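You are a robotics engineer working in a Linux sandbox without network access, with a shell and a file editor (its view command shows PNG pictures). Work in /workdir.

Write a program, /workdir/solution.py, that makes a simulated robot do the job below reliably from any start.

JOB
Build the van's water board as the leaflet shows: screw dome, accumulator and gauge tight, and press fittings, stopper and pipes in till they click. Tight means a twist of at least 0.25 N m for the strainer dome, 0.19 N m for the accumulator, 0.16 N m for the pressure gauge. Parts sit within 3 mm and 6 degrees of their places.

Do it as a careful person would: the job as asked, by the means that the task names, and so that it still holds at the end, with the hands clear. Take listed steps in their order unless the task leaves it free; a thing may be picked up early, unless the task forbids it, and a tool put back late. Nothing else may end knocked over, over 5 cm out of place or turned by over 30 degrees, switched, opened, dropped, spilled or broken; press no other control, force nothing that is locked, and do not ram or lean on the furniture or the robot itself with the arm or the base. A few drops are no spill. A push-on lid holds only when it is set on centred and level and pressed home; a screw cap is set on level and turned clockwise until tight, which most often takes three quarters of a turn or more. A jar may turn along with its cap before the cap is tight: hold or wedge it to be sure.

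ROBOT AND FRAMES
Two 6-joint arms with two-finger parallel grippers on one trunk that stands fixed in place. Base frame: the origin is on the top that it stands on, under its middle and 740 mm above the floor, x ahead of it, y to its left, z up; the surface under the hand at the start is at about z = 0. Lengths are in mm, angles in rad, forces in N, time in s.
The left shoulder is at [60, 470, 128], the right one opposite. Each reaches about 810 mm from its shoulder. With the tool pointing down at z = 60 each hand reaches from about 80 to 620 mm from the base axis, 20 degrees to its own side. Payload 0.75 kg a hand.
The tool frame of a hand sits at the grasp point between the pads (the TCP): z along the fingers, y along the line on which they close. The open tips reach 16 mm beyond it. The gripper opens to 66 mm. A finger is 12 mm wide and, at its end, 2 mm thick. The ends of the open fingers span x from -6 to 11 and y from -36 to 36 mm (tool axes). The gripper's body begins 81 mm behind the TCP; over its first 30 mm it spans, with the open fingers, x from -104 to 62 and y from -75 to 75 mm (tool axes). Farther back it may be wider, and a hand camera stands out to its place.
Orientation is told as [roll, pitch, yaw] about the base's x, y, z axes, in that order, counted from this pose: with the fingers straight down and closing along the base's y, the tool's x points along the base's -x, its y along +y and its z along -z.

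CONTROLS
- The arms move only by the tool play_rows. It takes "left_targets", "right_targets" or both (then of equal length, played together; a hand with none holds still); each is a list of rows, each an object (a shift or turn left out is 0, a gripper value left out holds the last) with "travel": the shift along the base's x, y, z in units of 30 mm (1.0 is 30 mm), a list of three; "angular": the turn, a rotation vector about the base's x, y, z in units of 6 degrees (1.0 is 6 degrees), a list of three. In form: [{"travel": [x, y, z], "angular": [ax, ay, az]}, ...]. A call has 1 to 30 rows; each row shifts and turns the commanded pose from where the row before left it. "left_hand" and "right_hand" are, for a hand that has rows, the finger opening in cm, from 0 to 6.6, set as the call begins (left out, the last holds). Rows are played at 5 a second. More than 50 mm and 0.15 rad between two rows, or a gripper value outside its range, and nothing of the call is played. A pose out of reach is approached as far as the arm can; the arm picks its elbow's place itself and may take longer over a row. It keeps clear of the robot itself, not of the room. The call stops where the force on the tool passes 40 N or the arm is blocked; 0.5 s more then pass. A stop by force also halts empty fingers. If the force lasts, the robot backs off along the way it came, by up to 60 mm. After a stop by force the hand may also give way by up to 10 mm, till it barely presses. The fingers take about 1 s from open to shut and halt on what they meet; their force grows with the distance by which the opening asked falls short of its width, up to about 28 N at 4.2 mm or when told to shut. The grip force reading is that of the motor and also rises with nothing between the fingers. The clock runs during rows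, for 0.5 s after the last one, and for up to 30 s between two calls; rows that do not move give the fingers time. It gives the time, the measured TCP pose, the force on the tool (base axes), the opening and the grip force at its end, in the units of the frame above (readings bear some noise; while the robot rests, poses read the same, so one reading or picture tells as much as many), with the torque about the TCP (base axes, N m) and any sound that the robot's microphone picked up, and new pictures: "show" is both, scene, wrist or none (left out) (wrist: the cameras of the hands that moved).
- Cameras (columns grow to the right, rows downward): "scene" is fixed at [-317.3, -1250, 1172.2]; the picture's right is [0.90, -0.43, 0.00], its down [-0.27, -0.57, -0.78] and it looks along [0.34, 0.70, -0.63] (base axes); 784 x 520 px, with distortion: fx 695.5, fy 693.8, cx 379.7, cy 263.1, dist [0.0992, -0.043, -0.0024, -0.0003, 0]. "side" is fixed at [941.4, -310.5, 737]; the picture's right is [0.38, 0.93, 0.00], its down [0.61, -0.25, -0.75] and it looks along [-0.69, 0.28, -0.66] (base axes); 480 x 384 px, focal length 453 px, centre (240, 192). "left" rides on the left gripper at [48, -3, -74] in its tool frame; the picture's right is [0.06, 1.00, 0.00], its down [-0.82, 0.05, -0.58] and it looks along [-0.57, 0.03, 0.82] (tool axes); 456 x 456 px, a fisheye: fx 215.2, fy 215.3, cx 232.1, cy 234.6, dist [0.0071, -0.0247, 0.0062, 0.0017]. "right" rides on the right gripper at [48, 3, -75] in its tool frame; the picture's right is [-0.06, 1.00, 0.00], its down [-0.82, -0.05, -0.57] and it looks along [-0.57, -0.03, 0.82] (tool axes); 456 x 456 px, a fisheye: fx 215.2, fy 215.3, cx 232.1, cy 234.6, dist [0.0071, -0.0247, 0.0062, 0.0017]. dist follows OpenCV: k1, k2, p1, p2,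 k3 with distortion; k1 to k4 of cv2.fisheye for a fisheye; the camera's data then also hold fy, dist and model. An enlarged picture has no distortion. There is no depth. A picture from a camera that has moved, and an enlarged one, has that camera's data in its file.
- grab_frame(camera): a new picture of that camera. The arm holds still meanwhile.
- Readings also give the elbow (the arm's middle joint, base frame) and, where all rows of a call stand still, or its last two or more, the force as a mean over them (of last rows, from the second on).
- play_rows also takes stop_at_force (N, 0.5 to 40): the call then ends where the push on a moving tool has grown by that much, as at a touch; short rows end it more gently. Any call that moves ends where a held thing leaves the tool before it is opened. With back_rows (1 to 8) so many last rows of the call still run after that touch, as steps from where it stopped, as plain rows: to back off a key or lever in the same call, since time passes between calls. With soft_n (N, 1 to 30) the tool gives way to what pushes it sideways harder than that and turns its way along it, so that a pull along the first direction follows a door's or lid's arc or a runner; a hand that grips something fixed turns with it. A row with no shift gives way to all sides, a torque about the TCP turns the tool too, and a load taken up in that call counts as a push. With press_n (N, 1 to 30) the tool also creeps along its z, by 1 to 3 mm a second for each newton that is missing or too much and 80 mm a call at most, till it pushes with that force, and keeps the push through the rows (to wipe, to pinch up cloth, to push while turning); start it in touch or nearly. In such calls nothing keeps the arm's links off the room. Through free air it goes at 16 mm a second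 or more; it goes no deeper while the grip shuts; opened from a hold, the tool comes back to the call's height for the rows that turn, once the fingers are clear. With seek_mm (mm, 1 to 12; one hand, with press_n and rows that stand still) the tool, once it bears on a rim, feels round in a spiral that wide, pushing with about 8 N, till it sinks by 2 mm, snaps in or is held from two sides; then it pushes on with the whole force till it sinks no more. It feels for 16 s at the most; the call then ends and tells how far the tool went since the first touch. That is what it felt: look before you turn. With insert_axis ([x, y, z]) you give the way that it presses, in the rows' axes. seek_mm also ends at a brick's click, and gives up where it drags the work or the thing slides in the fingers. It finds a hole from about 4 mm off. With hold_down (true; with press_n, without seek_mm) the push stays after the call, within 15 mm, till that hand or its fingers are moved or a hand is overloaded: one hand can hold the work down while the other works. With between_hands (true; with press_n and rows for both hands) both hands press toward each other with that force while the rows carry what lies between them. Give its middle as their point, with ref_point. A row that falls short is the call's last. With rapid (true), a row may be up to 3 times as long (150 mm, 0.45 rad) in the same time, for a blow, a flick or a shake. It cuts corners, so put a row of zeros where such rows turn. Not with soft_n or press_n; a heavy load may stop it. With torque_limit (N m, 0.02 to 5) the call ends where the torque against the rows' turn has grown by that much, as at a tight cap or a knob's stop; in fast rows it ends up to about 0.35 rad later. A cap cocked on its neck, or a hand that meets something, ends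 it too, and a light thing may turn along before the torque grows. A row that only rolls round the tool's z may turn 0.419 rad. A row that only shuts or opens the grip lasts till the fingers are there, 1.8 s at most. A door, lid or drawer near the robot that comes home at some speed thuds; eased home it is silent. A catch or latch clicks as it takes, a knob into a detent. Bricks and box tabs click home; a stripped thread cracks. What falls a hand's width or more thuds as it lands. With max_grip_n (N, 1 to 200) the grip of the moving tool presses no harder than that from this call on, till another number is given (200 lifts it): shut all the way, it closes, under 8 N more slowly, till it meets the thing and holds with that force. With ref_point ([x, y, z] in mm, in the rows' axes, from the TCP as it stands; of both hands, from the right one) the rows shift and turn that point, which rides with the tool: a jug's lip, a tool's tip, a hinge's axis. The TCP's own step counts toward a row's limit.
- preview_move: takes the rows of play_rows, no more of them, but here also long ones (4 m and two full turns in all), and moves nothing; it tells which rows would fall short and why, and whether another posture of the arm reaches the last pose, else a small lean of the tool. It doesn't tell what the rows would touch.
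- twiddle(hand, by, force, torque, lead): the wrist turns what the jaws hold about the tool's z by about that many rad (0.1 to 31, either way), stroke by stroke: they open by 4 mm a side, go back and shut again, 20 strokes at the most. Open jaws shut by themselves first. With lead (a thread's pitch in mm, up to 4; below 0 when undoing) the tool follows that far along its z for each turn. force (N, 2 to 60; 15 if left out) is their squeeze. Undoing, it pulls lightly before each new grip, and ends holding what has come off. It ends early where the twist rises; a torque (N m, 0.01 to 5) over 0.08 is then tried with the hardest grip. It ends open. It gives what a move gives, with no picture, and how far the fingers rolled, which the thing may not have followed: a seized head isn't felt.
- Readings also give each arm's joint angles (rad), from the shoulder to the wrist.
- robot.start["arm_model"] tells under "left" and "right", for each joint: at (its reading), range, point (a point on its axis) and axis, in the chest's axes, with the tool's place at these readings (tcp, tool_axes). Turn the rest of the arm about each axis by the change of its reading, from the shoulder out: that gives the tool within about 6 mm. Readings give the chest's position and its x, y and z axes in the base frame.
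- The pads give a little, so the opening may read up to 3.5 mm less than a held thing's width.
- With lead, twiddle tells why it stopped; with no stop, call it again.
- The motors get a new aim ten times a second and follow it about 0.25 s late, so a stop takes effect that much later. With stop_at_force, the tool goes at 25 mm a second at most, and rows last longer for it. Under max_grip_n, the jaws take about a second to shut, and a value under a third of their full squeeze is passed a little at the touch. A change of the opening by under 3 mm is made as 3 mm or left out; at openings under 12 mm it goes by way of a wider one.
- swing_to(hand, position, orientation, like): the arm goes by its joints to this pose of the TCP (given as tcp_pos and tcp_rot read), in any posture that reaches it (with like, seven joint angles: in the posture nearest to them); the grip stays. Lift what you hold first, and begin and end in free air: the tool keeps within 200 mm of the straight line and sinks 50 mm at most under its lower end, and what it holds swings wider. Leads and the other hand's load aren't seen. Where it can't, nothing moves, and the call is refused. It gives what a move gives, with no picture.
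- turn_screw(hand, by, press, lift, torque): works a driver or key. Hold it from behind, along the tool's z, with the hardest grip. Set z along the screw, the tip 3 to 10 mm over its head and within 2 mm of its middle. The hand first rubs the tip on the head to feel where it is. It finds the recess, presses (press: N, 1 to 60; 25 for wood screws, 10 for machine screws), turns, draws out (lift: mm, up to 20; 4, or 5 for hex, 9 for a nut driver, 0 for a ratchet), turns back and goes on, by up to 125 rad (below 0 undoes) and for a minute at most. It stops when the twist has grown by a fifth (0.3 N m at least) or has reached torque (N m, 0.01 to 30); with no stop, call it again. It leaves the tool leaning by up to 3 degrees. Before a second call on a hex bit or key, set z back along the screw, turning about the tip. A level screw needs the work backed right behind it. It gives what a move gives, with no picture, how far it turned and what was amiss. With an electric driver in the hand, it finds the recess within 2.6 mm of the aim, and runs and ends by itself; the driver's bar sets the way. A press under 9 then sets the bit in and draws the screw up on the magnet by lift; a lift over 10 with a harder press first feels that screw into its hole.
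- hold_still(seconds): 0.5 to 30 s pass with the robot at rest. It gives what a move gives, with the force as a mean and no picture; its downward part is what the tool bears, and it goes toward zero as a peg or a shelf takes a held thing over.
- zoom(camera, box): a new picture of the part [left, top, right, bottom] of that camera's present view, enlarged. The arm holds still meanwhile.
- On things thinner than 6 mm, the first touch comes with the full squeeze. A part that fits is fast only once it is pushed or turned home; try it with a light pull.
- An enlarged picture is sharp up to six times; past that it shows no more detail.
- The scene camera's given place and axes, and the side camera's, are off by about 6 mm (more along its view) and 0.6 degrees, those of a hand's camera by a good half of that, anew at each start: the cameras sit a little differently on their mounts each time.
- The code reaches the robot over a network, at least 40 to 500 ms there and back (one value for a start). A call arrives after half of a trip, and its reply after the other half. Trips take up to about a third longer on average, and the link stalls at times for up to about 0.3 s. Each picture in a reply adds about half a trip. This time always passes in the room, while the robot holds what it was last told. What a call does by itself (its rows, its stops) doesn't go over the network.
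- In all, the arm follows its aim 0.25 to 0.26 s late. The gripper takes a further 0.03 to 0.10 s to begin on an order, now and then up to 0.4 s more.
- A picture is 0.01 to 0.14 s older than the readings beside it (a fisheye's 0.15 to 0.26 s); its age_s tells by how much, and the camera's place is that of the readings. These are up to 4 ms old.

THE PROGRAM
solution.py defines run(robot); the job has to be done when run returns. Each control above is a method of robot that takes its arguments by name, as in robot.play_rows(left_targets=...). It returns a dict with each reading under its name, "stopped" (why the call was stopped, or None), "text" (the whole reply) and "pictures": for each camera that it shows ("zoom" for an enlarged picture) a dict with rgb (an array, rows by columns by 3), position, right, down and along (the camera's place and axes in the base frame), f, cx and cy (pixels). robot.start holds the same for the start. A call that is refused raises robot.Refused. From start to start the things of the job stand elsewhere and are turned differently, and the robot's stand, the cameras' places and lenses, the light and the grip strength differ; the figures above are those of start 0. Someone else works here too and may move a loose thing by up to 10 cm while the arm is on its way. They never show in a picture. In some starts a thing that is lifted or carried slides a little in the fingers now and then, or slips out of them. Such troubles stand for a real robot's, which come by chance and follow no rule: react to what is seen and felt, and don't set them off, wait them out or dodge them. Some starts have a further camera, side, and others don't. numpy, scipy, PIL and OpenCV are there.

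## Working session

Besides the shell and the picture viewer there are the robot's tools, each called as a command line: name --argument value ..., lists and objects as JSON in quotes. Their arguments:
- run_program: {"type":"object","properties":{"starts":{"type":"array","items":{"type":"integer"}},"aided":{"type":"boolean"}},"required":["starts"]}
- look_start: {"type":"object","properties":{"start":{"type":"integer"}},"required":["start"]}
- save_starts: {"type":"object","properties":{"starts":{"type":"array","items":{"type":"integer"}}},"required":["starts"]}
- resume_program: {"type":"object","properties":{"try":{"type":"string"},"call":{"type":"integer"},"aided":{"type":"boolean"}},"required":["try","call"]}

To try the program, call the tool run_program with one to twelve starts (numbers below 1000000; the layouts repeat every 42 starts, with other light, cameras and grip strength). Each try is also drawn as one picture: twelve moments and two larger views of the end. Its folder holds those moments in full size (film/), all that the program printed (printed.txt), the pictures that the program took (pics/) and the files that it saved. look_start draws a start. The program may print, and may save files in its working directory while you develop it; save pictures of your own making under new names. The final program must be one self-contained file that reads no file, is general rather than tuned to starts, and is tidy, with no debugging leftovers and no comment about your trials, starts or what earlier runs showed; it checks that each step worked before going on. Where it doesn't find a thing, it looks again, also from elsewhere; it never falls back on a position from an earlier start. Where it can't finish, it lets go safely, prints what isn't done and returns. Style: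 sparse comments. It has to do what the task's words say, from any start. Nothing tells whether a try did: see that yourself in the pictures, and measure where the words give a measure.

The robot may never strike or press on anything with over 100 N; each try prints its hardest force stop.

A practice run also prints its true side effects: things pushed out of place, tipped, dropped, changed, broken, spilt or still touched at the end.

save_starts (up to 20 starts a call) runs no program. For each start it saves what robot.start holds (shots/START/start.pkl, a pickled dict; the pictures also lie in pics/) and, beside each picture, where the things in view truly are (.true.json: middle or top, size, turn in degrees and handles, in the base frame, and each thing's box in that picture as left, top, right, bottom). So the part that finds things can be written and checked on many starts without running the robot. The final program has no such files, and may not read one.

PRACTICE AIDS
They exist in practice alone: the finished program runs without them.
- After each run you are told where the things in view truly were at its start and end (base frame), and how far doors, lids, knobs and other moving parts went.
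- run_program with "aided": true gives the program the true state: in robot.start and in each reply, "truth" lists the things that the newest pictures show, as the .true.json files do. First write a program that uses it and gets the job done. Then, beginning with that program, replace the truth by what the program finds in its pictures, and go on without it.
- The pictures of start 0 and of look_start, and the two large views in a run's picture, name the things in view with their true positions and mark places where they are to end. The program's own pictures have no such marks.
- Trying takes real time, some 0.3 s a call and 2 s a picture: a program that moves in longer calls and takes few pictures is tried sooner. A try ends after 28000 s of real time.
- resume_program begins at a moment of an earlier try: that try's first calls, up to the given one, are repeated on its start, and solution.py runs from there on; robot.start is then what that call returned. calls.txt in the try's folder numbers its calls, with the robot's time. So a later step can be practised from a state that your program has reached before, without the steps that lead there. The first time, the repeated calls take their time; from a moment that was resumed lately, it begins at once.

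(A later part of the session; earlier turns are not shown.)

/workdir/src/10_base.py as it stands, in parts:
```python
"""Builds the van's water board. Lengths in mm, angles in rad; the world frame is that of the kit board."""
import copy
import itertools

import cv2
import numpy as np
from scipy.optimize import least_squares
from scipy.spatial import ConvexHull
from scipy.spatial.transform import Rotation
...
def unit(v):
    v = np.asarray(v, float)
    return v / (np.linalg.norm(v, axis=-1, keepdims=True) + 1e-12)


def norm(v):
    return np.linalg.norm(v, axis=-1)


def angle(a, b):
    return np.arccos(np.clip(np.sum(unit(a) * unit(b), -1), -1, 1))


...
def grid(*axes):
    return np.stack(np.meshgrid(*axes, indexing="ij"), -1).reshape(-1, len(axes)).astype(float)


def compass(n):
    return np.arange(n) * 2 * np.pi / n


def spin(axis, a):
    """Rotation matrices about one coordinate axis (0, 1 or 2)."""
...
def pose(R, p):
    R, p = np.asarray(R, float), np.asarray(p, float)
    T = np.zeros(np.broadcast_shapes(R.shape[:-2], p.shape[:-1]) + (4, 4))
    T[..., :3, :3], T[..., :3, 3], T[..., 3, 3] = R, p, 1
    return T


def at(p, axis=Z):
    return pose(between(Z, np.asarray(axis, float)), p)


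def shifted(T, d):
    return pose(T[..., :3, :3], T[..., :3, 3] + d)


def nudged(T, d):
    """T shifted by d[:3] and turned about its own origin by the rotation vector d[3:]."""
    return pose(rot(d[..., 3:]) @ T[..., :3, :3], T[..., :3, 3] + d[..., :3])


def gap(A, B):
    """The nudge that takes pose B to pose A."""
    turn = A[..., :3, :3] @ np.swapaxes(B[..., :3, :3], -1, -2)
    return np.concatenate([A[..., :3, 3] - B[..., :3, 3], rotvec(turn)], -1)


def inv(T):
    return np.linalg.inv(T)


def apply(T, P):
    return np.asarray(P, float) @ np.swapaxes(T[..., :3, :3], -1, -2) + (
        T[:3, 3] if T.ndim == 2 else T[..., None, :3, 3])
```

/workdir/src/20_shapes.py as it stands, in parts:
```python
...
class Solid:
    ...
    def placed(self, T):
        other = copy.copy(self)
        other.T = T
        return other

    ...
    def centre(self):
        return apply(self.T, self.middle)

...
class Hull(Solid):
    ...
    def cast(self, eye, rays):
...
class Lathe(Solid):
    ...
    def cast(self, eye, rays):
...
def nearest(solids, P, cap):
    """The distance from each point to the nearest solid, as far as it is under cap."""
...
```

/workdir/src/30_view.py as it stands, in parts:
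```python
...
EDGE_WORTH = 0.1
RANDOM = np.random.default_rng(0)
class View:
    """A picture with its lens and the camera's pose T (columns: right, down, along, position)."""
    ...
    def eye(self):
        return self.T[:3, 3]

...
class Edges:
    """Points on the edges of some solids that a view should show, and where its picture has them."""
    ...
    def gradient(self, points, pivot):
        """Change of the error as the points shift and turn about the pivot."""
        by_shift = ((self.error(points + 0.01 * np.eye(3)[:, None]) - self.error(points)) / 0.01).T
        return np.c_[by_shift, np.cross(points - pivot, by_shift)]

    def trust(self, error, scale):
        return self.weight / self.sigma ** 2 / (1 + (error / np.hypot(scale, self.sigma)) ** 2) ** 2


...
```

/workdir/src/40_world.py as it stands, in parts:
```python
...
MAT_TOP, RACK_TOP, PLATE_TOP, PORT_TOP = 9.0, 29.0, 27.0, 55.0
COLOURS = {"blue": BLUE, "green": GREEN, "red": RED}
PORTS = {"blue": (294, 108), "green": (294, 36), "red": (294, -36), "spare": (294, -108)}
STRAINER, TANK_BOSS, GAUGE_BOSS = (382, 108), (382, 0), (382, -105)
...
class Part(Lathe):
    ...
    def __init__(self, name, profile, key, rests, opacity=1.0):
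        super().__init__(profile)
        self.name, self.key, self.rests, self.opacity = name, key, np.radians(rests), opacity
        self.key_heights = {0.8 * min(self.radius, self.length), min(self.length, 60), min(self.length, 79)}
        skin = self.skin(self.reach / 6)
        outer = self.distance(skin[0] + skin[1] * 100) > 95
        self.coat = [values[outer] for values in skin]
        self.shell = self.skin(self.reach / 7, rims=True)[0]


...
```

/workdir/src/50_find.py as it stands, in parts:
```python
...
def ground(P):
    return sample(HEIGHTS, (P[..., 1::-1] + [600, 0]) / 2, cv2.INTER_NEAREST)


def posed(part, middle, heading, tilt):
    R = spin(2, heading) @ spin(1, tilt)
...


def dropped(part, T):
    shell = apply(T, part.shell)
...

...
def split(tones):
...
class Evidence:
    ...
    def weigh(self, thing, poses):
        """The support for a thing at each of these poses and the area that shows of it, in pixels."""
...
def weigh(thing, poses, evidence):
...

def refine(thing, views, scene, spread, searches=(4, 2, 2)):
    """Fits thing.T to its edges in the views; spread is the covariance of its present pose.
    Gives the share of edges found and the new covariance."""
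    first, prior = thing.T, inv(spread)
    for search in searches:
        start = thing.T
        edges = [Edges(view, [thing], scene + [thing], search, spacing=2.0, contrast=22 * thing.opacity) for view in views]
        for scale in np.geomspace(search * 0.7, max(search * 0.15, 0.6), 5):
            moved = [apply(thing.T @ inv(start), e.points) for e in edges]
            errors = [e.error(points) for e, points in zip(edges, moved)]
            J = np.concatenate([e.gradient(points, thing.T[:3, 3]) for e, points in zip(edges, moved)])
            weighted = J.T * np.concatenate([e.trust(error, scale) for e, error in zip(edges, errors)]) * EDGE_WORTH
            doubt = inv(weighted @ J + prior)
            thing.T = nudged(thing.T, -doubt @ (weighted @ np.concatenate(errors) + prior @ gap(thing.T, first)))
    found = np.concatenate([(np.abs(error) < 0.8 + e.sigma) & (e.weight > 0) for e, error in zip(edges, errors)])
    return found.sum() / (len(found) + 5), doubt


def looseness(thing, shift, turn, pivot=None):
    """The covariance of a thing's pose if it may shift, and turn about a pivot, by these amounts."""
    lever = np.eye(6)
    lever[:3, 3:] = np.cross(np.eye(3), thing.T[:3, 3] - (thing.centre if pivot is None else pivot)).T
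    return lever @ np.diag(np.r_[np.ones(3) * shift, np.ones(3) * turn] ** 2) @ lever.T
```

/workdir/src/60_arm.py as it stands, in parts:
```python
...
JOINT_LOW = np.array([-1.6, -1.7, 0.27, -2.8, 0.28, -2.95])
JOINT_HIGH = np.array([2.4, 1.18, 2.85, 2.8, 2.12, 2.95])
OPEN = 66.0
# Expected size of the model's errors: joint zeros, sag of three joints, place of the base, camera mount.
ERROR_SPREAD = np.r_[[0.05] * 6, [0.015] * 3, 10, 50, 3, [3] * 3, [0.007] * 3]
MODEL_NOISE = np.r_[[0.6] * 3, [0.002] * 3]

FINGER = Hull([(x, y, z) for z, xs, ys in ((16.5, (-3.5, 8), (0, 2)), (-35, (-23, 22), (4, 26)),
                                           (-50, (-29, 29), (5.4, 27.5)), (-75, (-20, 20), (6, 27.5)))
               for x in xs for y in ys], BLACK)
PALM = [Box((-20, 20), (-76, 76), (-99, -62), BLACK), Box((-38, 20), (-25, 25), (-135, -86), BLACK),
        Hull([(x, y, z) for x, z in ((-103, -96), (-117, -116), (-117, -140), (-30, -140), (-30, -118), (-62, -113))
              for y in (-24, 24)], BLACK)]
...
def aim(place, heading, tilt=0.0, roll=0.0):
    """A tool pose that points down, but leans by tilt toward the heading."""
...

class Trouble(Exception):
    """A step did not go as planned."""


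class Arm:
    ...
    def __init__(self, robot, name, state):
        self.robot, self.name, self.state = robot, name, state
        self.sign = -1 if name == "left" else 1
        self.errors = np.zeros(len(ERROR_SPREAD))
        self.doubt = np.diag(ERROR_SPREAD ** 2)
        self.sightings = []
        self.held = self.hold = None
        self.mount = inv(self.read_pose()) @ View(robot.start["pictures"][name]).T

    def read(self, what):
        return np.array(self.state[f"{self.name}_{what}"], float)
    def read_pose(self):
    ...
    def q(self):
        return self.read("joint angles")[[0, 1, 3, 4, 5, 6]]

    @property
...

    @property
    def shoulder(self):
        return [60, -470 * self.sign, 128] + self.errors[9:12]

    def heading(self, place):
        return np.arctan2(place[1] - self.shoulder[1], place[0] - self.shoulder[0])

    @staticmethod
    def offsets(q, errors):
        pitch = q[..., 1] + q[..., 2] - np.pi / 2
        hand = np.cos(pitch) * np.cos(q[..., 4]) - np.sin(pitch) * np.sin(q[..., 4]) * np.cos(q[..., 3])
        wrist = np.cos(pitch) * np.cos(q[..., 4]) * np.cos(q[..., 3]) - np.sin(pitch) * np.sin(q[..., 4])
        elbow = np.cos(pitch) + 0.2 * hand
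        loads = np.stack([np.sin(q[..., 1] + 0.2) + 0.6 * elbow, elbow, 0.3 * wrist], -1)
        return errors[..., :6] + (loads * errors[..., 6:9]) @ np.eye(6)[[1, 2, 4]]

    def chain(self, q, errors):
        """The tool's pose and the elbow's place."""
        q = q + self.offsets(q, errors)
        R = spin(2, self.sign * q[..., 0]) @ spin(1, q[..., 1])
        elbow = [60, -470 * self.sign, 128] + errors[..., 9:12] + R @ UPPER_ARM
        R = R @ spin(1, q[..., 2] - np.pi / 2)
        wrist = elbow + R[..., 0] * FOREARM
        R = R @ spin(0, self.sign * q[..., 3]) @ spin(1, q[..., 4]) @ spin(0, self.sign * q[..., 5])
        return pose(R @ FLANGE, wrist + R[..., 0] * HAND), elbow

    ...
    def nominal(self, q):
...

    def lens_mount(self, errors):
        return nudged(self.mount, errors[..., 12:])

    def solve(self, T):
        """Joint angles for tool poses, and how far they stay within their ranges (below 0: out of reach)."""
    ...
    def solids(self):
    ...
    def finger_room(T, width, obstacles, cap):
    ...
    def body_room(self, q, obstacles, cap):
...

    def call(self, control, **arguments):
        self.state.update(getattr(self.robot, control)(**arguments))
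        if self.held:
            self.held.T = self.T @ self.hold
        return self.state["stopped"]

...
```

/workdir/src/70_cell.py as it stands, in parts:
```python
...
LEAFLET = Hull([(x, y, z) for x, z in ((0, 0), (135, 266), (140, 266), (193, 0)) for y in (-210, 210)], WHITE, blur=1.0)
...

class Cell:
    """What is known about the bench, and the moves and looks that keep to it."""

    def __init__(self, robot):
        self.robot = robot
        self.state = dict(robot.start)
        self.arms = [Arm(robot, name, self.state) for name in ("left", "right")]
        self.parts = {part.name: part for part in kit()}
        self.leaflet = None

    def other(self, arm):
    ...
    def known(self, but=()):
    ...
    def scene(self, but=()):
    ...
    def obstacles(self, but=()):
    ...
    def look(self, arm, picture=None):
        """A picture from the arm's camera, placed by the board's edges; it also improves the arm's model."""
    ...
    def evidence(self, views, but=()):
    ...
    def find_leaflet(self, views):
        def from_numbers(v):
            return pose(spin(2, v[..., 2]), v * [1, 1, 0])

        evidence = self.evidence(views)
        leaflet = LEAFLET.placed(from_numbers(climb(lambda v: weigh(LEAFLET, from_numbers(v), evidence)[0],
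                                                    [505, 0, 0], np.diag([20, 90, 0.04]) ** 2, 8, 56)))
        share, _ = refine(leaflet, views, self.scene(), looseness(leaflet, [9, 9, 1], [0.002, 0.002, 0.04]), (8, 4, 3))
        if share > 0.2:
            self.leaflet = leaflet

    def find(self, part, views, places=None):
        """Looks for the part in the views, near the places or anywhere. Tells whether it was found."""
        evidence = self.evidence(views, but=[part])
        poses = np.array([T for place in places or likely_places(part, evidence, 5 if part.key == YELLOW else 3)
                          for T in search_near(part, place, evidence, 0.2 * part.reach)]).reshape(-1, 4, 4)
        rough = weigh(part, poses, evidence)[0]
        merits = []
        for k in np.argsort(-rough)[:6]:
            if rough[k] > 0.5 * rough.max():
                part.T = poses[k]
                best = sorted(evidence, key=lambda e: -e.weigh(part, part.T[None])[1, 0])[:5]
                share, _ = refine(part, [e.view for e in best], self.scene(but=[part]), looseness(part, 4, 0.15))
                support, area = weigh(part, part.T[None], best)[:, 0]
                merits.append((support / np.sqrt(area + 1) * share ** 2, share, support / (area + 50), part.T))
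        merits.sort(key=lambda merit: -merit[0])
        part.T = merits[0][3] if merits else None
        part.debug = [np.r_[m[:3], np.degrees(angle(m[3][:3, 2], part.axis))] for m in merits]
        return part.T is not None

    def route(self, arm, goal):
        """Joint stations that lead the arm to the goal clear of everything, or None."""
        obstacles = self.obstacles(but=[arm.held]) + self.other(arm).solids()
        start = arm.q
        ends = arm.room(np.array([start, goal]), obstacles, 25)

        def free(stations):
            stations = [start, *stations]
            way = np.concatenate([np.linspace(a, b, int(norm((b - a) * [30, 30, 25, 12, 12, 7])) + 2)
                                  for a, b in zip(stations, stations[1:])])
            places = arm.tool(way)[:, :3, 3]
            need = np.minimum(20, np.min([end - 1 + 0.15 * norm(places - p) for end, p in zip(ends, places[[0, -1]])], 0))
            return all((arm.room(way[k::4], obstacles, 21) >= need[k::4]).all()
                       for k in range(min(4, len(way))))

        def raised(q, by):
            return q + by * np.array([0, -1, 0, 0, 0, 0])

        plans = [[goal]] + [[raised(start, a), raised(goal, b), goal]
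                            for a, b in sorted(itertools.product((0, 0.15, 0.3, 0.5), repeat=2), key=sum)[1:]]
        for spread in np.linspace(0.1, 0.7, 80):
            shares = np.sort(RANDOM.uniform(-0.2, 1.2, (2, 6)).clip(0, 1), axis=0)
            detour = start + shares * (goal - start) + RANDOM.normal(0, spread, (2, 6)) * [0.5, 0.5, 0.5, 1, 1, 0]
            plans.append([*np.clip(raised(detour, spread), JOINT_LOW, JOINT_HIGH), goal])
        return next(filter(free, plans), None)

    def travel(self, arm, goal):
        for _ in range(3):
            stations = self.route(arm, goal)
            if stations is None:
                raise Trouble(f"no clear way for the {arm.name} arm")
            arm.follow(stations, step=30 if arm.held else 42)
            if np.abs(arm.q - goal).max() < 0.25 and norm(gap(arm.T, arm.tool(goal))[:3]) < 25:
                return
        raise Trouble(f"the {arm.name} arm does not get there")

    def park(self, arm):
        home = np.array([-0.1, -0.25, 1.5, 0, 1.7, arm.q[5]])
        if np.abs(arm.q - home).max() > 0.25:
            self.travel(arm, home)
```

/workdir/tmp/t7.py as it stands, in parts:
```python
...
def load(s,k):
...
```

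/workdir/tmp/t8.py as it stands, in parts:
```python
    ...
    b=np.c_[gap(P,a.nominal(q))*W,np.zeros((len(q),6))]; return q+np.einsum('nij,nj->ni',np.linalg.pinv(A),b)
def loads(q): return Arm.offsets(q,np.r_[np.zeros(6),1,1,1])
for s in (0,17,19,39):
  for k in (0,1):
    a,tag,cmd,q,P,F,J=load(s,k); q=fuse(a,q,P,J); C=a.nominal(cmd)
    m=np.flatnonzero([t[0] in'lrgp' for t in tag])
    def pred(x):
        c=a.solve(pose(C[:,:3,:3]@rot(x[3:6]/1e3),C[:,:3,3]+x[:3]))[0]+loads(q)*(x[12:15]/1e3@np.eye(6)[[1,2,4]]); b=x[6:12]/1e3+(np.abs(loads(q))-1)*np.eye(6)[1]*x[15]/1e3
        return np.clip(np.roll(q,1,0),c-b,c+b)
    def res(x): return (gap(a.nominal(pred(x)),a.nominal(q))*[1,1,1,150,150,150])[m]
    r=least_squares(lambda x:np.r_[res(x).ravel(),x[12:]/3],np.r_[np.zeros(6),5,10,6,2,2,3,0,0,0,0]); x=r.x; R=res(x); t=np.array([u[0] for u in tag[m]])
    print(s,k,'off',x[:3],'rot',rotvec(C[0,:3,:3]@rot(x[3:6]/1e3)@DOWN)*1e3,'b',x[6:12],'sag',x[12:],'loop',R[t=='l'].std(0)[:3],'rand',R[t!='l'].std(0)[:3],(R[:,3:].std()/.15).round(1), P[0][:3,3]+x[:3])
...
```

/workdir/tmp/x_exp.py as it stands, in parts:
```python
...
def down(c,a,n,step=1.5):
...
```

```bash
cd /workdir; python - <<'EOF'
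s=open('src/60_arm.py').read()
s=s.replace('''MODEL_NOISE = np.r_[[0.6] * 3, [0.002] * 3]
''','''MODEL_NOISE = np.r_[[0.6] * 3, [0.002] * 3]
POSE_NOISE, JOINT_NOISE = np.r_[[0.1] * 3, [0.0008] * 3], 0.0006
# A joint is a spring (N mm per rad) that droops under the arm's weight and sticks within its play.
STIFFNESS = np.array([80, 80, 80, 40, 40, 12]) * 1e3
DROOP = np.array([0, 17.2, 8.8, 0, 2.7, 0]) / 1e3
PLAY, PLAY_BY_LOAD = np.array([[5.3, 4, 6.9, 1.7, 1.4, 4.6], [0, 6, 0, 0, 0, 0]]) / 1e3
''')
s=s.replace('''class Trouble(Exception):''','''def loads(q):
    """How hard the arm's weight turns each joint."""
    pitch = q[..., 1] + q[..., 2] - np.pi / 2
    hand = np.cos(pitch) * np.cos(q[..., 4]) - np.sin(pitch) * np.sin(q[..., 4]) * np.cos(q[..., 3])
    wrist = np.cos(pitch) * np.cos(q[..., 4]) * np.cos(q[..., 3]) - np.sin(pitch) * np.sin(q[..., 4])
    elbow = np.cos(pitch) + 0.2 * hand
    return np.stack([np.sin(q[..., 1] + 0.2) + 0.6 * elbow, elbow, 0.3 * wrist], -1) @ LOADED


class Trouble(Exception):''')
s=s.replace('OPEN = 66.0\n','LOADED = np.eye(6)[[1, 2, 4]]\nOPEN = 66.0\n')
a=s.index('        pitch = q[..., 1] + q[..., 2] - np.pi / 2\n        hand'); b=s.index('    def chain(')
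s=s[:a]+'        return errors[..., :6] + loads(q) * (errors[..., 6:9] @ LOADED)\n\n'+s[b:]
s=s.replace('''        return self.read("joint angles")[[0, 1, 3, 4, 5, 6]]
''','''        """The joint angles, sharpened by the finer reading of the tool's pose."""
        q = self.read("joint angles")[[0, 1, 3, 4, 5, 6]]
        J = self.jacobian(q, self.nominal)
        weighted = J.T / POSE_NOISE ** 2
        return q + inv(weighted @ J + np.eye(6) / JOINT_NOISE ** 2) @ weighted @ gap(self.read_pose(), self.nominal(q))
''')
s=s.replace('''        self.mount = inv(self.read_pose()) @ View(robot.start["pictures"][name]).T
''','''        self.mount = inv(self.read_pose()) @ View(robot.start["pictures"][name]).T
        self.order = self.q
''')
s=s.replace('''    def lens_mount(''','''    @staticmethod
    def jacobian(q, model):
        return gap(model(q + 1e-4 * np.eye(6)), model(q)).T / 1e-4

    def lens_mount(''')
s=s[:s.index('    def call(self')]+'''    def play(self, nudges, width=None, **options):
        """Plays rows, given as nudges in the frame of the readings."""
        rows = [{"travel": (d[:3] / 30).tolist(), "angular": (np.degrees(d[3:]) / 6).tolist()} for d in nudges]
        if width is not None:
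            options[f"{self.name}_hand"] = float(np.clip(width, 0, OPEN)) / 10
        for first in range(0, len(rows), 30):
            self.state.update(self.robot.play_rows(**{f"{self.name}_targets": rows[first:first + 30]}, **options))
            self.state["sounds"] += re.findall(r"heard: (.*)", self.state["text"])
            if self.held:
                self.held.T = self.T @ self.hold
            if self.state["stopped"] or "out of reach" in self.state["text"]:
                self.order = self.q + DROOP * loads(self.q)
                if "left the tool" in self.state["text"]:
                    self.held = None
                raise Trouble(f"{self.name} arm: {self.state['stopped'] or 'out of reach'}")

    def grip(self, width, force=200):
        if abs(width - self.width) > 1.5:
            self.play(np.zeros((2 if width else 5, 6)), width, max_grip_n=force)

    def command(self, orders):
        """Moves the springs' points of rest through these joint angles."""
        orders = np.array([self.order, *orders])
        poses = self.nominal(orders - DROOP * loads(orders))
        moves = gap(poses[1:], poses[:-1])
        pieces = np.maximum(norm(moves[:, :3]) / 48, norm(moves[:, 3:]) / 0.145).astype(int) + 1
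        self.order = orders[-1]
        self.play([*np.repeat(moves / pieces[:, None], pieces, 0), np.zeros(6)])

    def steps(self, stations, step):
        """Joint angles at most step mm apart that lead from the present ones through the stations."""
        stations = np.array([self.q, *stations])
        fine = np.concatenate([np.linspace(a, b, 40) for a, b in zip(stations, stations[1:])])
        poses = self.nominal(fine)
        moves = gap(poses[1:], poses[:-1])
        effort = np.r_[0, np.cumsum(np.max([norm(moves[:, :3]) / step, norm(moves[:, 3:]) / min(0.135, step / 100),
                                            np.abs(np.diff(fine, axis=0)).max(1) / 0.25], 0))]
        marks = np.linspace(0, effort[-1], int(effort[-1]) + 2)
        return np.stack([np.interp(marks, effort, joint) for joint in fine.T], 1)

    def follow(self, stations, step=40, push=None):
        """Goes through the stations, leading each joint by its play. With push (N, downward) a touch is expected."""
        path = self.steps(stations, step)
        play = PLAY + PLAY_BY_LOAD * np.abs(loads(path))
        leans = [np.clip((self.order - path[0]) / play[0], -1, 1)]
        for change in np.diff(path, axis=0):
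            leans.append(np.clip(leans[-1] + change / 0.0005, -1, 1))
        self.command((path + play * leans)[1:] + self.strain(push or 0))
        if push is None:
            miss = self.q - path[-1]
            self.order = self.order + miss - np.clip(miss * 0.6, -0.002, 0.002)

    def strain(self, push):
        return -push * self.jacobian(self.q, self.tool)[2] / STIFFNESS

    def press(self, push):
        """Builds up a downward push where the tool stands."""
        self.command(np.linspace(self.order, self.q + self.strain(push), 5)[1:])

    def glide(self, T, step=10, push=None):
        """Moves the tool to T in a straight line."""
        way = gap(T, self.T)
        share = np.linspace(0, 1, int(norm(way[:3]) / 10 + norm(way[3:]) / 0.05) + 2)[1:, None]
        self.follow(self.solve(nudged(self.T, share * way))[0], step, push)

    def reach(self, T, within=1.0, step=10):
        """Glides to T until the tool, or the end of what it holds, is within so many mm of its place."""
        point = self.hold[:3, 3] if self.held else np.zeros(3)
        for _ in range(4):
            self.glide(T, step)
            miss = norm((apply(T, point) - apply(self.T, point)) * [1, 1, 0.6])
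            if miss < within:
                break
        return miss


'''
open('src/60_arm.py','w').write(s)
s=open('src/10_base.py').read().replace('import itertools\n','import itertools\nimport re\nfrom typing import NamedTuple\n'); open('src/10_base.py','w').write(s)
s=open('src/70_cell.py').read().replace('self.state = dict(robot.start)','self.state = dict(robot.start, sounds=[])'); open('src/70_cell.py','w').write(s)
EOF
cat tmp/t2.py | head -20; cat tmp/t3.py tmp/t6.py; python tmp/t3.py 8 16 2>&1 | cut -c1-170
```

```text
from dev import *
def load(s,run='011'):
    V,E=pickle.load(open(f'/workdir/runs/{run}_start{s}/views.pkl','rb')); c=Cell(FakeRobot(s%42))
    for a,e in zip(c.arms,E): a.errors=e
    return c,[unpack(v) for v in V]
if __name__=='__main__':
    ims=[]
    for s,k in ((12,6),(8,8),(25,5),(39,11)):
        c,V=load(s); t=time.time(); e=Evidence(V[k],c.scene()); print(time.time()-t)
        ims+=[np.clip(V[k].rgb,0,255),e.seen[...,3]*85*(e.behind[...,3]>0)]
    montage(ims,4,scale=.9)
from t2 import *
LAY=pickle.load(open('tmp/lay.pkl','rb'))
NAME={'seal':'dome seal','screen':'strainer screen','dome':'strainer dome','accumulator':'accumulator','gauge':'pressure gauge','fitting':'check fitting','stopper':'port stopper','pipe':'pipe tail'}
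def truth(s,part):
    l=LAY[s%42]; y0=[t for t in l if t['name']=='water kit board'][0]['centre'][1]
    t=min((t for t in l if t['name']==NAME[part.name.split()[-1]]),key=lambda t:norm(t['centre']-Y*y0-part.centre))
    return t['centre']-Y*y0,t['tilt']
if __name__=='__main__':
  for s in map(int,sys.argv[1:]):
    c,V=load(s); t=time.time(); c.find_leaflet(V)
    l=LAY[s%42]; y0=[t for t in l if t['name']=='water kit board'][0]['centre'][1]
    print(s,apply(c.leaflet.T,[96.5,0,133])+Y*y0-[t for t in l if 'leaflet' in t['name']][0]['centre'],round(time.time()-t,1))
    for n in c.parts:
        p=c.parts[n]; t=time.time()
        if not c.find(p,V): print('  ',n,'none'); continue
        m,tilt=truth(s,p)
        dt=np.degrees(angle(p.axis,Z))-tilt
        if norm(p.centre-m)>2.5 or abs(dt)>5 or p.debug[0][1]<.6: print('  %-14s'%n,(p.centre-m).round(1),tilt,round(dt,1),*p.debug[:3],round(time.time()-t,1))
    pickle.dump(({n:p.T for n,p in c.parts.items()},c.leaflet.T),open(f'tmp/det{s}.pkl','wb'))
from t3 import *
def loaded(s):
    c,V=load(s); det,lf=pickle.load(open(f'/workdir/tmp/det{s}.pkl','rb')); c.leaflet=LEAFLET.placed(lf)
    for n,T in det.items(): c.parts[n].T=T
    return c,V
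GOALS={'seal':(*STRAINER,52),'screen':(*STRAINER,51),'dome':(*STRAINER,58),'accumulator':(*TANK_BOSS,50),'gauge':(*GAUGE_BOSS,50),**{f'{k} fitting':(*PORTS[k],43) for k in COLOURS},'stopper':(*PORTS['spare'],43),**{f'{k} pipe':(*PORTS[k],84) for k in COLOURS}}
if __name__=='__main__':
  for s in map(int,sys.argv[1:]):
    c,V=loaded(s); print(s,end=': '); t=time.time()
    for n,g in GOALS.items():
        p=c.parts[n]; G=Grasps(p); o=[]
        for a in c.arms:
            A,B=Station(G,a,p.T,30),Station(G,a,at(g),25); ob=c.obstacles([p])
            A.check(ob,np.isfinite(B.costs.min(1))); B.check(ob,np.isfinite(A.costs.min(1)))
            tot=A.costs.min(1)+B.costs.min(1); k=tot.argmin(); o.append((tot[k],a.name[0],np.degrees(G.slant[k]),G.height[k],G.depth[k]))
        print(n[:2]+n[-2:],'%.1f %s %d/%d/%d'%min(o) if np.isfinite(min(o)[0]) else '--',end=' | ')
        p.T=at(g)
    print(round(time.time()-t))
8 [ 4.07  2.22 -0.22] 1.8
  accumulator    [-0.2 -1.2 -0.9] 92 -1.2 [29.4   0.57  1.37  0.  ] [27.97  0.56  1.32  0.12] [ 17.54   0.44   1.39 178.88] 1.8
  dome           [-1.1 -2.3 -1.8] 0 5.0 [22.94  0.76  0.48  0.  ] [ 2.57  0.36  0.24 97.21] 1.8
16 [ 3.01 -0.45 -1.05] 1.9
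  screen         [-0.1 -0.2  0.2] 0 179.2 [67.86  0.91  1.53  0.  ] [ 61.87   0.88   1.51 179.13] [  2.87   0.25   0.77 104.34] 2.7
  stopper        [ 1.6  3.7 -7. ] 180 -175.1 [23.72  0.7   1.4   0.  ] [15.14  0.6   1.11 50.88] [ 9.47  0.52  0.92 60.82] 2.0
  dome           [-1.8 -1.8 -1.5] 18 3.3 [13.75  0.67  0.4   0.  ] [ 2.09  0.35  0.23 95.21] [  2.05   0.33   0.25 103.9 ] 1.9
```

```bash
cd /workdir; python - <<'EOF'
s=open('src/50_find.py').read()
a=s.index('def refine('); b=s.index('def looseness')
s=s[:a]+'''def refine(thing, views, scene, spread, searches=(4, 2, 2)):
    """Fits thing.T to its edges in the views; spread is the covariance of its present pose.
    Gives the share of edges found."""
    first, prior, bias = thing.T, inv(spread), looseness(thing, 0.3, 0.008)
    for search in searches:
        start = thing.T
        edges = [Edges(view, [thing], scene + [thing], search, spacing=2.0, contrast=22 * thing.opacity) for view in views]
        for scale in np.geomspace(search * 0.7, max(search * 0.15, 0.8), 5):
            curvature, slope, found = prior, prior @ gap(thing.T, first), []
            for e in edges:
                points = apply(thing.T @ inv(start), e.points)
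                error, J = e.error(points), e.gradient(points, thing.T[:3, 3])
                weighted = J.T * e.trust(error, scale) * EDGE_WORTH
                weighted = inv(np.eye(6) + weighted @ J @ bias) @ weighted
                curvature, slope = curvature + weighted @ J, slope + weighted @ error
                leeway = 0.5 + e.sigma + 0.3 * e.view.focal[0] / norm(points - e.view.eye)
                found += list((np.abs(error) < leeway) & (e.weight > 0))
            thing.T = nudged(thing.T, -np.linalg.solve(curvature, slope))
    return sum(found) / (len(found) + 5)


'''+s[b:]
open('src/50_find.py','w').write(s)

s=open('src/70_cell.py').read()
s=s.replace('''        share, _ = refine(leaflet, views, self.scene(), looseness(leaflet, [9, 9, 1], [0.002, 0.002, 0.04]), (8, 4, 3))
        if share > 0.2:''','''        if refine(leaflet, views, self.scene(), looseness(leaflet, [9, 9, 1], [0.002, 0.002, 0.04]), (8, 4, 3)) > 0.2:''')
a=s.index('        merits = []'); b=s.index('    def route(')
s=s[:a]+'''        fits = []
        for k in np.argsort(-rough)[:6]:
            if rough[k] > 0.5 * rough.max():
                guess = part.placed(poses[k])
                best = sorted(evidence, key=lambda e: -e.weigh(part, poses[k][None])[1, 0])[:5]
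                fits.append(self.fit(part, poses[k], best, looseness(guess, 4, 0.15), (4, 2, 2)))
        return self.accept(part, fits)

    def fit(self, part, T, evidence, spread, searches):
        guess = part.placed(T)
        share = refine(guess, [e.view for e in evidence], self.scene(but=[part]), spread, searches)
        support, area = weigh(part, guess.T[None], evidence)[:, 0]
        return Fit(support / np.sqrt(area + 1) * share ** 2, share, support / (area + 50) / part.opacity ** 1.5, guess.T)

    def accept(self, part, fits):
        best = max(fits, key=lambda fit: fit.merit, default=None)
        part.seen = best is not None and best.share > 0.4 and best.support > 0.5
        if part.seen:
            part.T = best.T
        return part.seen

    def track(self, part, views, shift=2.0, turn=0.05):
        """Tells whether the part is about where it was, and sharpens its pose."""
        spread = looseness(part, shift, turn)
        return self.accept(part, [self.fit(part, part.T, self.evidence(views, but=[part]), spread, (10, 5, 2, 2))])

    def survey(self):
        """Looks over the whole bench and finds the loose parts."""
        views = []
        for arm in self.arms:
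            self.park(self.other(arm))
            for x, y, z, tilt, roll in SURVEY[::-arm.sign]:
                place = np.array([x, -arm.sign * y, z]) + RANDOM.uniform(-20, 20, 3) * [1, 1, 0] * bool(self.leaflet)
                with contextlib.suppress(Trouble):
                    self.travel(arm, arm.solve(aim(place, arm.heading(place), tilt, -arm.sign * roll))[0])
                    views.append(self.look(arm))
        if not self.leaflet:
            self.find_leaflet(views)
        loose = [part for part in self.parts.values() if not part.done]
        for part in loose:
            part.T = None
        for part in loose:
            self.find(part, views)

    def inspect(self, arm, place, distance, views, but=()):
        """Adds to the views a picture of the place, if it can take one from a new side."""
        heading, dip, away = grid(compass(16), (0.5, 0.7, 0.9, 1.1, 1.3), distance + np.array([0, 40, 90])).T
        sight = spin(2, heading) @ spin(1, dip) @ X
        eyes = place - sight * away[:, None]
        tools = aim(eyes, heading, np.pi / 2 - dip - 0.25)
        q, slack = arm.solve(shifted(tools, -tools[:, :3, :3] @ arm.mount[:3, 3]))
        cost = away / 100 + sum(2 * (sight @ unit(place - view.eye)) ** 2 for view in views) + norm(q - arm.q) / 10
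        usable = (slack > 0.05) & (eyes[:, 2] > 0.85 * distance)
        screens = self.other(arm).solids() + self.obstacles(but)
        for k in np.flatnonzero(usable)[np.argsort(cost[usable])]:
            depth = cast(screens, eyes[k], unit(place + grid((-10, 10), (-10, 10), (0, 20)) - eyes[k]))[0]
            if (depth > away[k] - 25).mean() > 0.7 and arm.room(q[k:k + 1], screens + self.known(), 25)[0] > 22:
                with contextlib.suppress(Trouble):
                    self.travel(arm, q[k])
                    return views + [self.look(arm)]
        return views

    def search(self, part):
        """Looks for a part again: first round the place where it was last, then everywhere."""
        if part.T is not None:
            place, views = np.r_[part.centre[:2], 25], []
            arm = min(self.arms, key=lambda arm: norm(arm.shoulder - place))
            self.park(self.other(arm))
            arm.grip(OPEN)
            for distance in (260, 260, 230):
                views = self.inspect(arm, place, distance, views, but=[part])
            if views and self.find(part, views):
                return
        self.survey()
        if not part.seen:
            raise Trouble("it is not to be seen")

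'''+s[b:]
s=s.replace('''class Cell:''','''# Places (x, distance from the middle, z), tilts and rolls of a hand that looks over its half of the bench.
SURVEY = [(340, 90, 210, 0.25, 0.9), (190, 130, 200, 0, -0.5), (230, 300, 190, -0.25, 0.7),
          (490, 250, 230, 0.2, -1.2), (470, 440, 210, 0, 1.5), (290, 430, 190, -0.1, 0)]


class Fit(NamedTuple):
    merit: float
    share: float
    support: float
    T: np.ndarray


class Cell:''').replace('WHITE)\n\n\n# Places','WHITE)\n# Places')
a=s.index('    def travel('); b=s.index('    def park(')
s=s[:a]+'''    def travel(self, arm, goal):
        stations = self.route(arm, np.clip(goal, JOINT_LOW, JOINT_HIGH))
        if stations is None:
            raise Trouble(f"no clear way for the {arm.name} arm")
        arm.follow(stations, step=28 if arm.held else 38)

'''+s[b:]
open('src/70_cell.py','w').write(s)
s=open('src/10_base.py').read().replace('import copy\n','import contextlib\nimport copy\n'); open('src/10_base.py','w').write(s)
s=open('src/40_world.py').read().replace('''        self.key_heights =''','''        self.kind = name.split()[-1]
        self.seen = self.done = False
        self.key_heights ='''); open('src/40_world.py','w').write(s)
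EOF
cat > src/75_plan.py <<'EOF'
# ---------------------------------------------------------------- choosing grasps

# Where the pads may meet a part: (height along its axis, offset from it, thickness, cost).
HANDLES = {
    "seal": [(2, 24.4, 5.2, 0), (2, -24.4, 5.2, 0)],
    "screen": [(32, 0, 29.5, 0), (24, 0, 29, 0.2)],
    "dome": [(30, 0, 52, 0)],
    "accumulator": [(68, 0, 56, 0), (52, 0, 56, 0.4), (86, 0, 56, 0.3)],
    "gauge": [(35, 0, 42, 0)],
    "fitting": [(47, 0, 24, 0), (37, 0, 23.5, 0.2), (27, 0, 24, 1.0)],
    "stopper": [(28, 0, 22, 0), (9, 0, 12, 2.0)],
    "pipe": [(54, 0, 12, 0), (40, 0, 12, 0.3)],
}
REVERSIBLE, STEADY = ("seal", "screen"), ("seal", "screen", "dome")
SPINS = compass(24)
APPROACH, LIFT = 45.0, 32.0
LEG_COST = 2.0


def upright(T):
    """The same pose of a turned part, but with its y level."""
    axis = T[:3, 2]
    return pose(spin(2, np.arctan2(axis[1], axis[0])) @ spin(1, angle(axis, Z)), T[:3, 3])


def reversed_pose(part):
    return part.T @ pose(spin(0, np.pi), Z * part.length)


def backed(T, distance):
    return shifted(T, -distance * T[..., :3, 2])


class Grasps:
    """All the ways to hold a part, apart from the turn about its axis."""

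    def __init__(self, part):
        handles = np.array(HANDLES[part.kind], float)
        which, depth, self.slant = grid(range(len(handles)), (-12,) if part.kind == "seal" else (0, -6, -9),
                                        np.radians(np.arange(-170, 181, 10))).T
        height, offset, self.span, cost = handles[which.astype(int)].T
        self.cost = cost + (depth / 12) ** 2
        self.poses = backed(aim(np.c_[0 * offset, offset, height], 0, self.slant), -depth[:, None])

    def tools(self, T):
        return upright(T) @ pose(spin(2, SPINS), np.zeros(3)) @ self.poses[:, None]


class Station:
    """A pose of a part, with the cost of holding it there for one arm, by grasp and turn."""

    def __init__(self, grasps, arm, T, rise):
        self.grasps, self.arm, self.T, self.rise, self.checked = grasps, arm, T, rise, False
        tools = grasps.tools(T)
        tilt = angle(tools[..., :3, 2], -Z)
        cant = np.abs(tools[..., 2, 1])
        self.costs = np.where((tilt < 1.3) & (cant < 0.75), tilt ** 2 + 5 * cant ** 2 + grasps.cost[:, None] / 2, np.inf)
        self.widths = np.zeros(tilt.shape)
        able = np.isfinite(self.costs)
        tools = tools[able]
        slack = arm.solve(np.array([tools, backed(tools, APPROACH), shifted(tools, Z * rise)]))[1].min(0)
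        self.costs[able] += np.where(slack > 0, 0.05 / (np.abs(slack) + 0.03), np.inf)

    def check(self, obstacles):
        """Adds the cost of tight room, and picks the openings."""
        self.checked = True
        grasp, turn = np.nonzero(np.isfinite(self.costs))
        for batch in np.array_split(np.arange(len(grasp)), len(grasp) // 300 + 1) if len(grasp) else ():
            where = grasp[batch], turn[batch]
            tools, span = self.grasps.tools(self.T)[where], self.grasps.span[where[0]]
            widths = np.minimum(span + np.array([[18], [12], [7]]), OPEN)
            room = np.array([self.arm.finger_room(tools, width, obstacles, 9) for width in widths])
            choice = np.minimum(room, (widths - span) / 2 * 0.8).round(1).argmax(0), np.arange(len(span))
            self.widths[where], room = widths[choice], room[choice]
            for way in (backed(tools, 12), backed(tools, 28), shifted(tools, Z * self.rise / 2)):
                room = np.minimum(room, self.arm.finger_room(way, widths[choice], obstacles, 9))
            for way in (tools, backed(tools, APPROACH), shifted(tools, Z * self.rise)):
                if (room > 0).any():
                    room[room > 0] = np.minimum(room[room > 0],
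                                                self.arm.body_room(self.arm.solve(way[room > 0])[0], obstacles, 9))
            self.costs[where] += np.where(room > 0, 4 / (np.abs(room) + 1) + 5 / (widths[choice] - span), np.inf)

    def hold(self, grasp):
        turn = self.costs[grasp].argmin()
        return Hold(self.arm, self.T, self.grasps.tools(self.T)[grasp, turn], self.grasps.span[grasp],
                    self.widths[grasp, turn])


class Hold(NamedTuple):
    arm: Arm
    T: np.ndarray
    tool: np.ndarray
    span: float
    opening: float


def resting_poses(part, obstacles):
    """Poses on free and level ground in which a part can be put down between two grasps."""
    spots = grid(np.arange(100, 481, 20), np.arange(-400, 401, 20), [0])
    spots[:, 2] = ground(spots)
    around = spots[:, None] + spin(2, compass(12)) @ X * (part.reach + 12)
    room = nearest(obstacles[2:], spots + Z * 15, 80) - part.reach - 12
    room[(np.abs(ground(around) - spots[:, 2:]).max(1) > 1) | (spots[:, 2] > MAT_TOP + 1)] = 0
    poses = []
    while room.max() > 0:
        spot = spots[(room - (room <= 0) * 100 - np.abs(spots[:, 1]) / 50).argmax()]
        room[norm(spots - spot) < 130] = 0
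        headings, tilt = (np.zeros(1), 0) if part.kind in STEADY else (compass(8), np.pi / 2)
        poses += list(dropped(part, posed(part, spot, headings, tilt)))
    return poses


def plan(part, goal, rise, arms, obstacles):
    """The first leg of the best way to bring a part to its goal: how it is taken up and how it is put down."""
    grasps = Grasps(part)
    starts = [part.T] + [reversed_pose(part)] * (part.kind in REVERSIBLE)
    nodes = [[Station(grasps, arm, goal, rise) for arm in arms]]
    for poses, enough in ((starts, 13), (resting_poses(part, obstacles), np.inf)):
        nodes += [[Station(grasps, arm, T, LIFT) for arm in arms] for T in poses]
        while True:
            costs = np.array([[station.costs.min(1) for station in node] for node in nodes], np.float32)
            costs = costs.reshape(len(nodes), -1)
            legs = np.array([(costs + row).min(1) for row in costs]) + LEG_COST
            total, onward = dijkstra(legs, indices=0, return_predecessors=True)
            way = [1 + total[1:1 + len(starts)].argmin()]
            if not total[way[0]] < enough:
                break
            used = []
            while way[-1]:
                way.append(onward[way[-1]])
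                side, grasp = divmod(costs[way[-2:]].sum(0).argmin(), len(grasps.cost))
                used += [(nodes[k][side], grasp) for k in way[-2:]]
            unchecked = [station for station, _ in used if not station.checked]
            if not unchecked:
                return [station.hold(grasp) for station, grasp in used[:2]]
            for station in set(unchecked):
                station.check(obstacles)
    raise Trouble("no grasp has room")


EOF
sed -i 's/^from scipy.spatial import ConvexHull/from scipy.sparse.csgraph import dijkstra\nfrom scipy.spatial import ConvexHull/' src/10_base.py
cat > tmp/t6.py <<'EOF'
from t3 import *
import dev
def loaded(s):
    c,V=load(s); det,lf=pickle.load(open(f'/workdir/tmp/det{s}.pkl','rb')); c.leaflet=LEAFLET.placed(lf)
    for n,T in det.items(): c.parts[n].T=T
    return c,V
GOALS={'seal':(*STRAINER,65),'screen':(*STRAINER,51),'dome':(*STRAINER,56),'accumulator':(*TANK_BOSS,48),'gauge':(*GAUGE_BOSS,48),**{f'{k} fitting':(*PORTS[k],37) for k in COLOURS},'stopper':(*PORTS['spare'],37),**{f'{k} pipe':(*PORTS[k],79) for k in COLOURS}}
_d=dev.dijkstra; last=[0]
def d(*a,**k):
    r=_d(*a,**k); last[0]=r[0][1:3].min() if len(r[0])<4 else r[0][1],len(r[0]); return r
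dev.dijkstra=d
if __name__=='__main__':
  for s in map(int,sys.argv[1:]):
    c,V=loaded(s); print(s,end=': ')
    for n,g in GOALS.items():
        p=c.parts[n]; t=time.time(); G=at(g)
        try:
            A,B=plan(p,G,30,c.arms,c.obstacles([p])); h=inv(A.tool)@A.T
            print(n[:2]+n[-2:],'%.1f'%last[0][0],A.arm.name[0],round(np.degrees(np.arctan2(h[0,2],-h[2,2]))),'' if B.T is G else f'via {B.T[:2,3].round()} {last[0][1]} {time.time()-t:.0f}s',end='| ')
        except Trouble: print(n,'--',end=' | ')
        p.T=G
    print()
EOF
(python tmp/t6.py 0 8 11 12 16 17 & python tmp/t6.py 19 25 32 33 38 39 > tmp/o.txt; wait; cat tmp/o.txt) 2>&1
```

```text
0: seal 5.7 l 10 | scen 4.2 l 0 | dome 3.8 l 0 | acor 5.3 l 50 | gage 7.9 l -60 | blng 10.5 r 90 via [ 130. -140.] 50 12s| grng 5.8 r -50 | reng 11.3 r 100 via [ 130. -140.] 50 12s| ster 11.9 r 110 via [ 118. -140.] 66 13s| blpe 3.8 r -20 | grpe 3.6 r -10 | repe 3.5 r 0 | 
8: seal -- | scen 4.2 l 0 | dome 3.8 l 0 | acor 9.3 l 100 via [ 36. 120.] 18 6s| gage 6.7 l 60 | blng 6.4 r -50 | grng 5.8 r -50 | reng 11.6 r 100 via [121. -79.] 42 11s| ster 12.4 r 90 via [ 118. -140.] 66 17s| blpe 3.8 r -20 | grpe 3.5 r -10 | repe 3.5 r 0 | 
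11: seal 5.5 l 10 | scen 4.2 l 0 | dome 3.9 l 0 | acor 5.5 l 40 | gage 7.8 l -60 | blng 6.1 r -60 | green fitting -- | reng 13.5 r -90 via [ 130. -140.] 50 13s| ster 6.5 r -50 | blpe 3.8 r -20 | grpe 3.6 r -10 | repe 3.5 r 0 | 
12: seal 5.5 l 10 | scen 5.8 l 50 | dome 3.9 l -10 | acor 5.8 l -50 | gage 10.1 l 50 via [ 100. -163.] 42 3s| blng 6.8 r -70 | grng 7.0 r -70 | reng 6.4 r -60 | ster 6.5 r -50 | blpe 3.6 r -10 | grpe 3.5 r 0 | repe 3.5 r 0 | 
16: seal 5.6 l 10 | scen 4.2 l 0 | dome 3.9 l -10 | acor 5.6 l 40 | gage 4.6 r -40 | blue fitting -- | grng 6.2 r -70 | reng 6.2 r -60 | ster 4.4 r 0 | blpe 3.8 r -20 | grpe 3.5 r -10 | repe 3.5 r 0 | 
17: seal 5.5 l 10 | scen 4.2 l 0 | dome 4.0 l 10 | acor 5.4 l 40 | gage 4.0 l -20 | blng 6.0 r -50 | grng 5.7 r -50 | reng 5.8 r -40 | ster 8.6 r 50 | blpe 4.1 r -30 | grpe 3.6 r -10 | repe 3.5 r 0 | 
19: seal 5.5 l 10 | scen 4.2 l 0 | dome 3.9 l 0 | acor 5.3 l 50 | gage 7.9 l -60 | blng 5.2 r 50 | grng 5.8 r -50 | reng 6.2 r -50 | ster 6.2 r -50 | blpe 3.7 r -20 | grpe 3.6 r -10 | repe 3.5 r 0 | 
25: seal 5.6 l 10 | scen 4.2 l 0 | dome 3.9 l -10 | acor 5.3 l 40 | gage 5.3 r -50 | blng 10.7 r 100 via [ 130. -160.] 50 14s| grng 10.9 l 100 via [121. 119.] 50 18s| reng 10.7 r -90 via [ 130. -140.] 50 12s| ster 13.7 r -90 via [ 118. -140.] 66 13s| blpe 3.8 r -20 | grpe 3.6 r -10 | repe 3.5 r 0 | 
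32: seal 5.6 l 10 | scen 6.0 l 60 | dome 3.9 l 10 | acor 10.0 l 100 via [ 36. 120.] 34 9s| gage 4.5 r -30 | blng 13.9 r -90 via [ 130. -140.] 50 13s| grng 5.7 l -40 | reng 5.7 r -50 | ster 13.4 r -90 via [ 118. -140.] 66 13s| blpe 3.8 r -20 | grpe 3.5 r -10 | repe 3.5 r 0 | 
33: seal 5.6 l 10 | scen 4.3 l 0 | dome 3.8 l 0 | acor 5.4 l 50 | gage 10.9 l -140 via [ 116. -124.] 50 4s| blng 10.1 r -70 | grng 5.8 r -50 | reng 6.8 r -70 | ster 11.6 r 100 via [ 113. -127.] 66 12s| blpe 4.1 r -30 | grpe 3.7 r -10 | repe 3.5 r 0 | 
38: seal 5.5 l 10 | scen 4.2 l 0 | dome 3.9 l 0 | acor 5.8 l 70 | gage 7.8 l -60 | blng 15.7 r -130 via [121. 119.] 50 12s| grng 6.2 r -70 | reng 5.7 r -50 | ster 13.9 r 100 via [ 118. -140.] 66 13s| blpe 3.7 r -20 | grpe 3.5 r -10 | repe 3.5 r 0 | 
39: seal 5.5 l 10 | scen 4.2 l 0 | dome 3.8 l 0 | acor 5.7 l 50 | gage 6.7 l -60 | blng 8.1 r -50 | grng 5.7 r -50 | red fitting -- | ster 14.5 r 130 via [ 113. -127.] 66 11s| blpe 3.8 r -20 | grpe 3.5 r -10 | repe 3.5 r 0 | 
```

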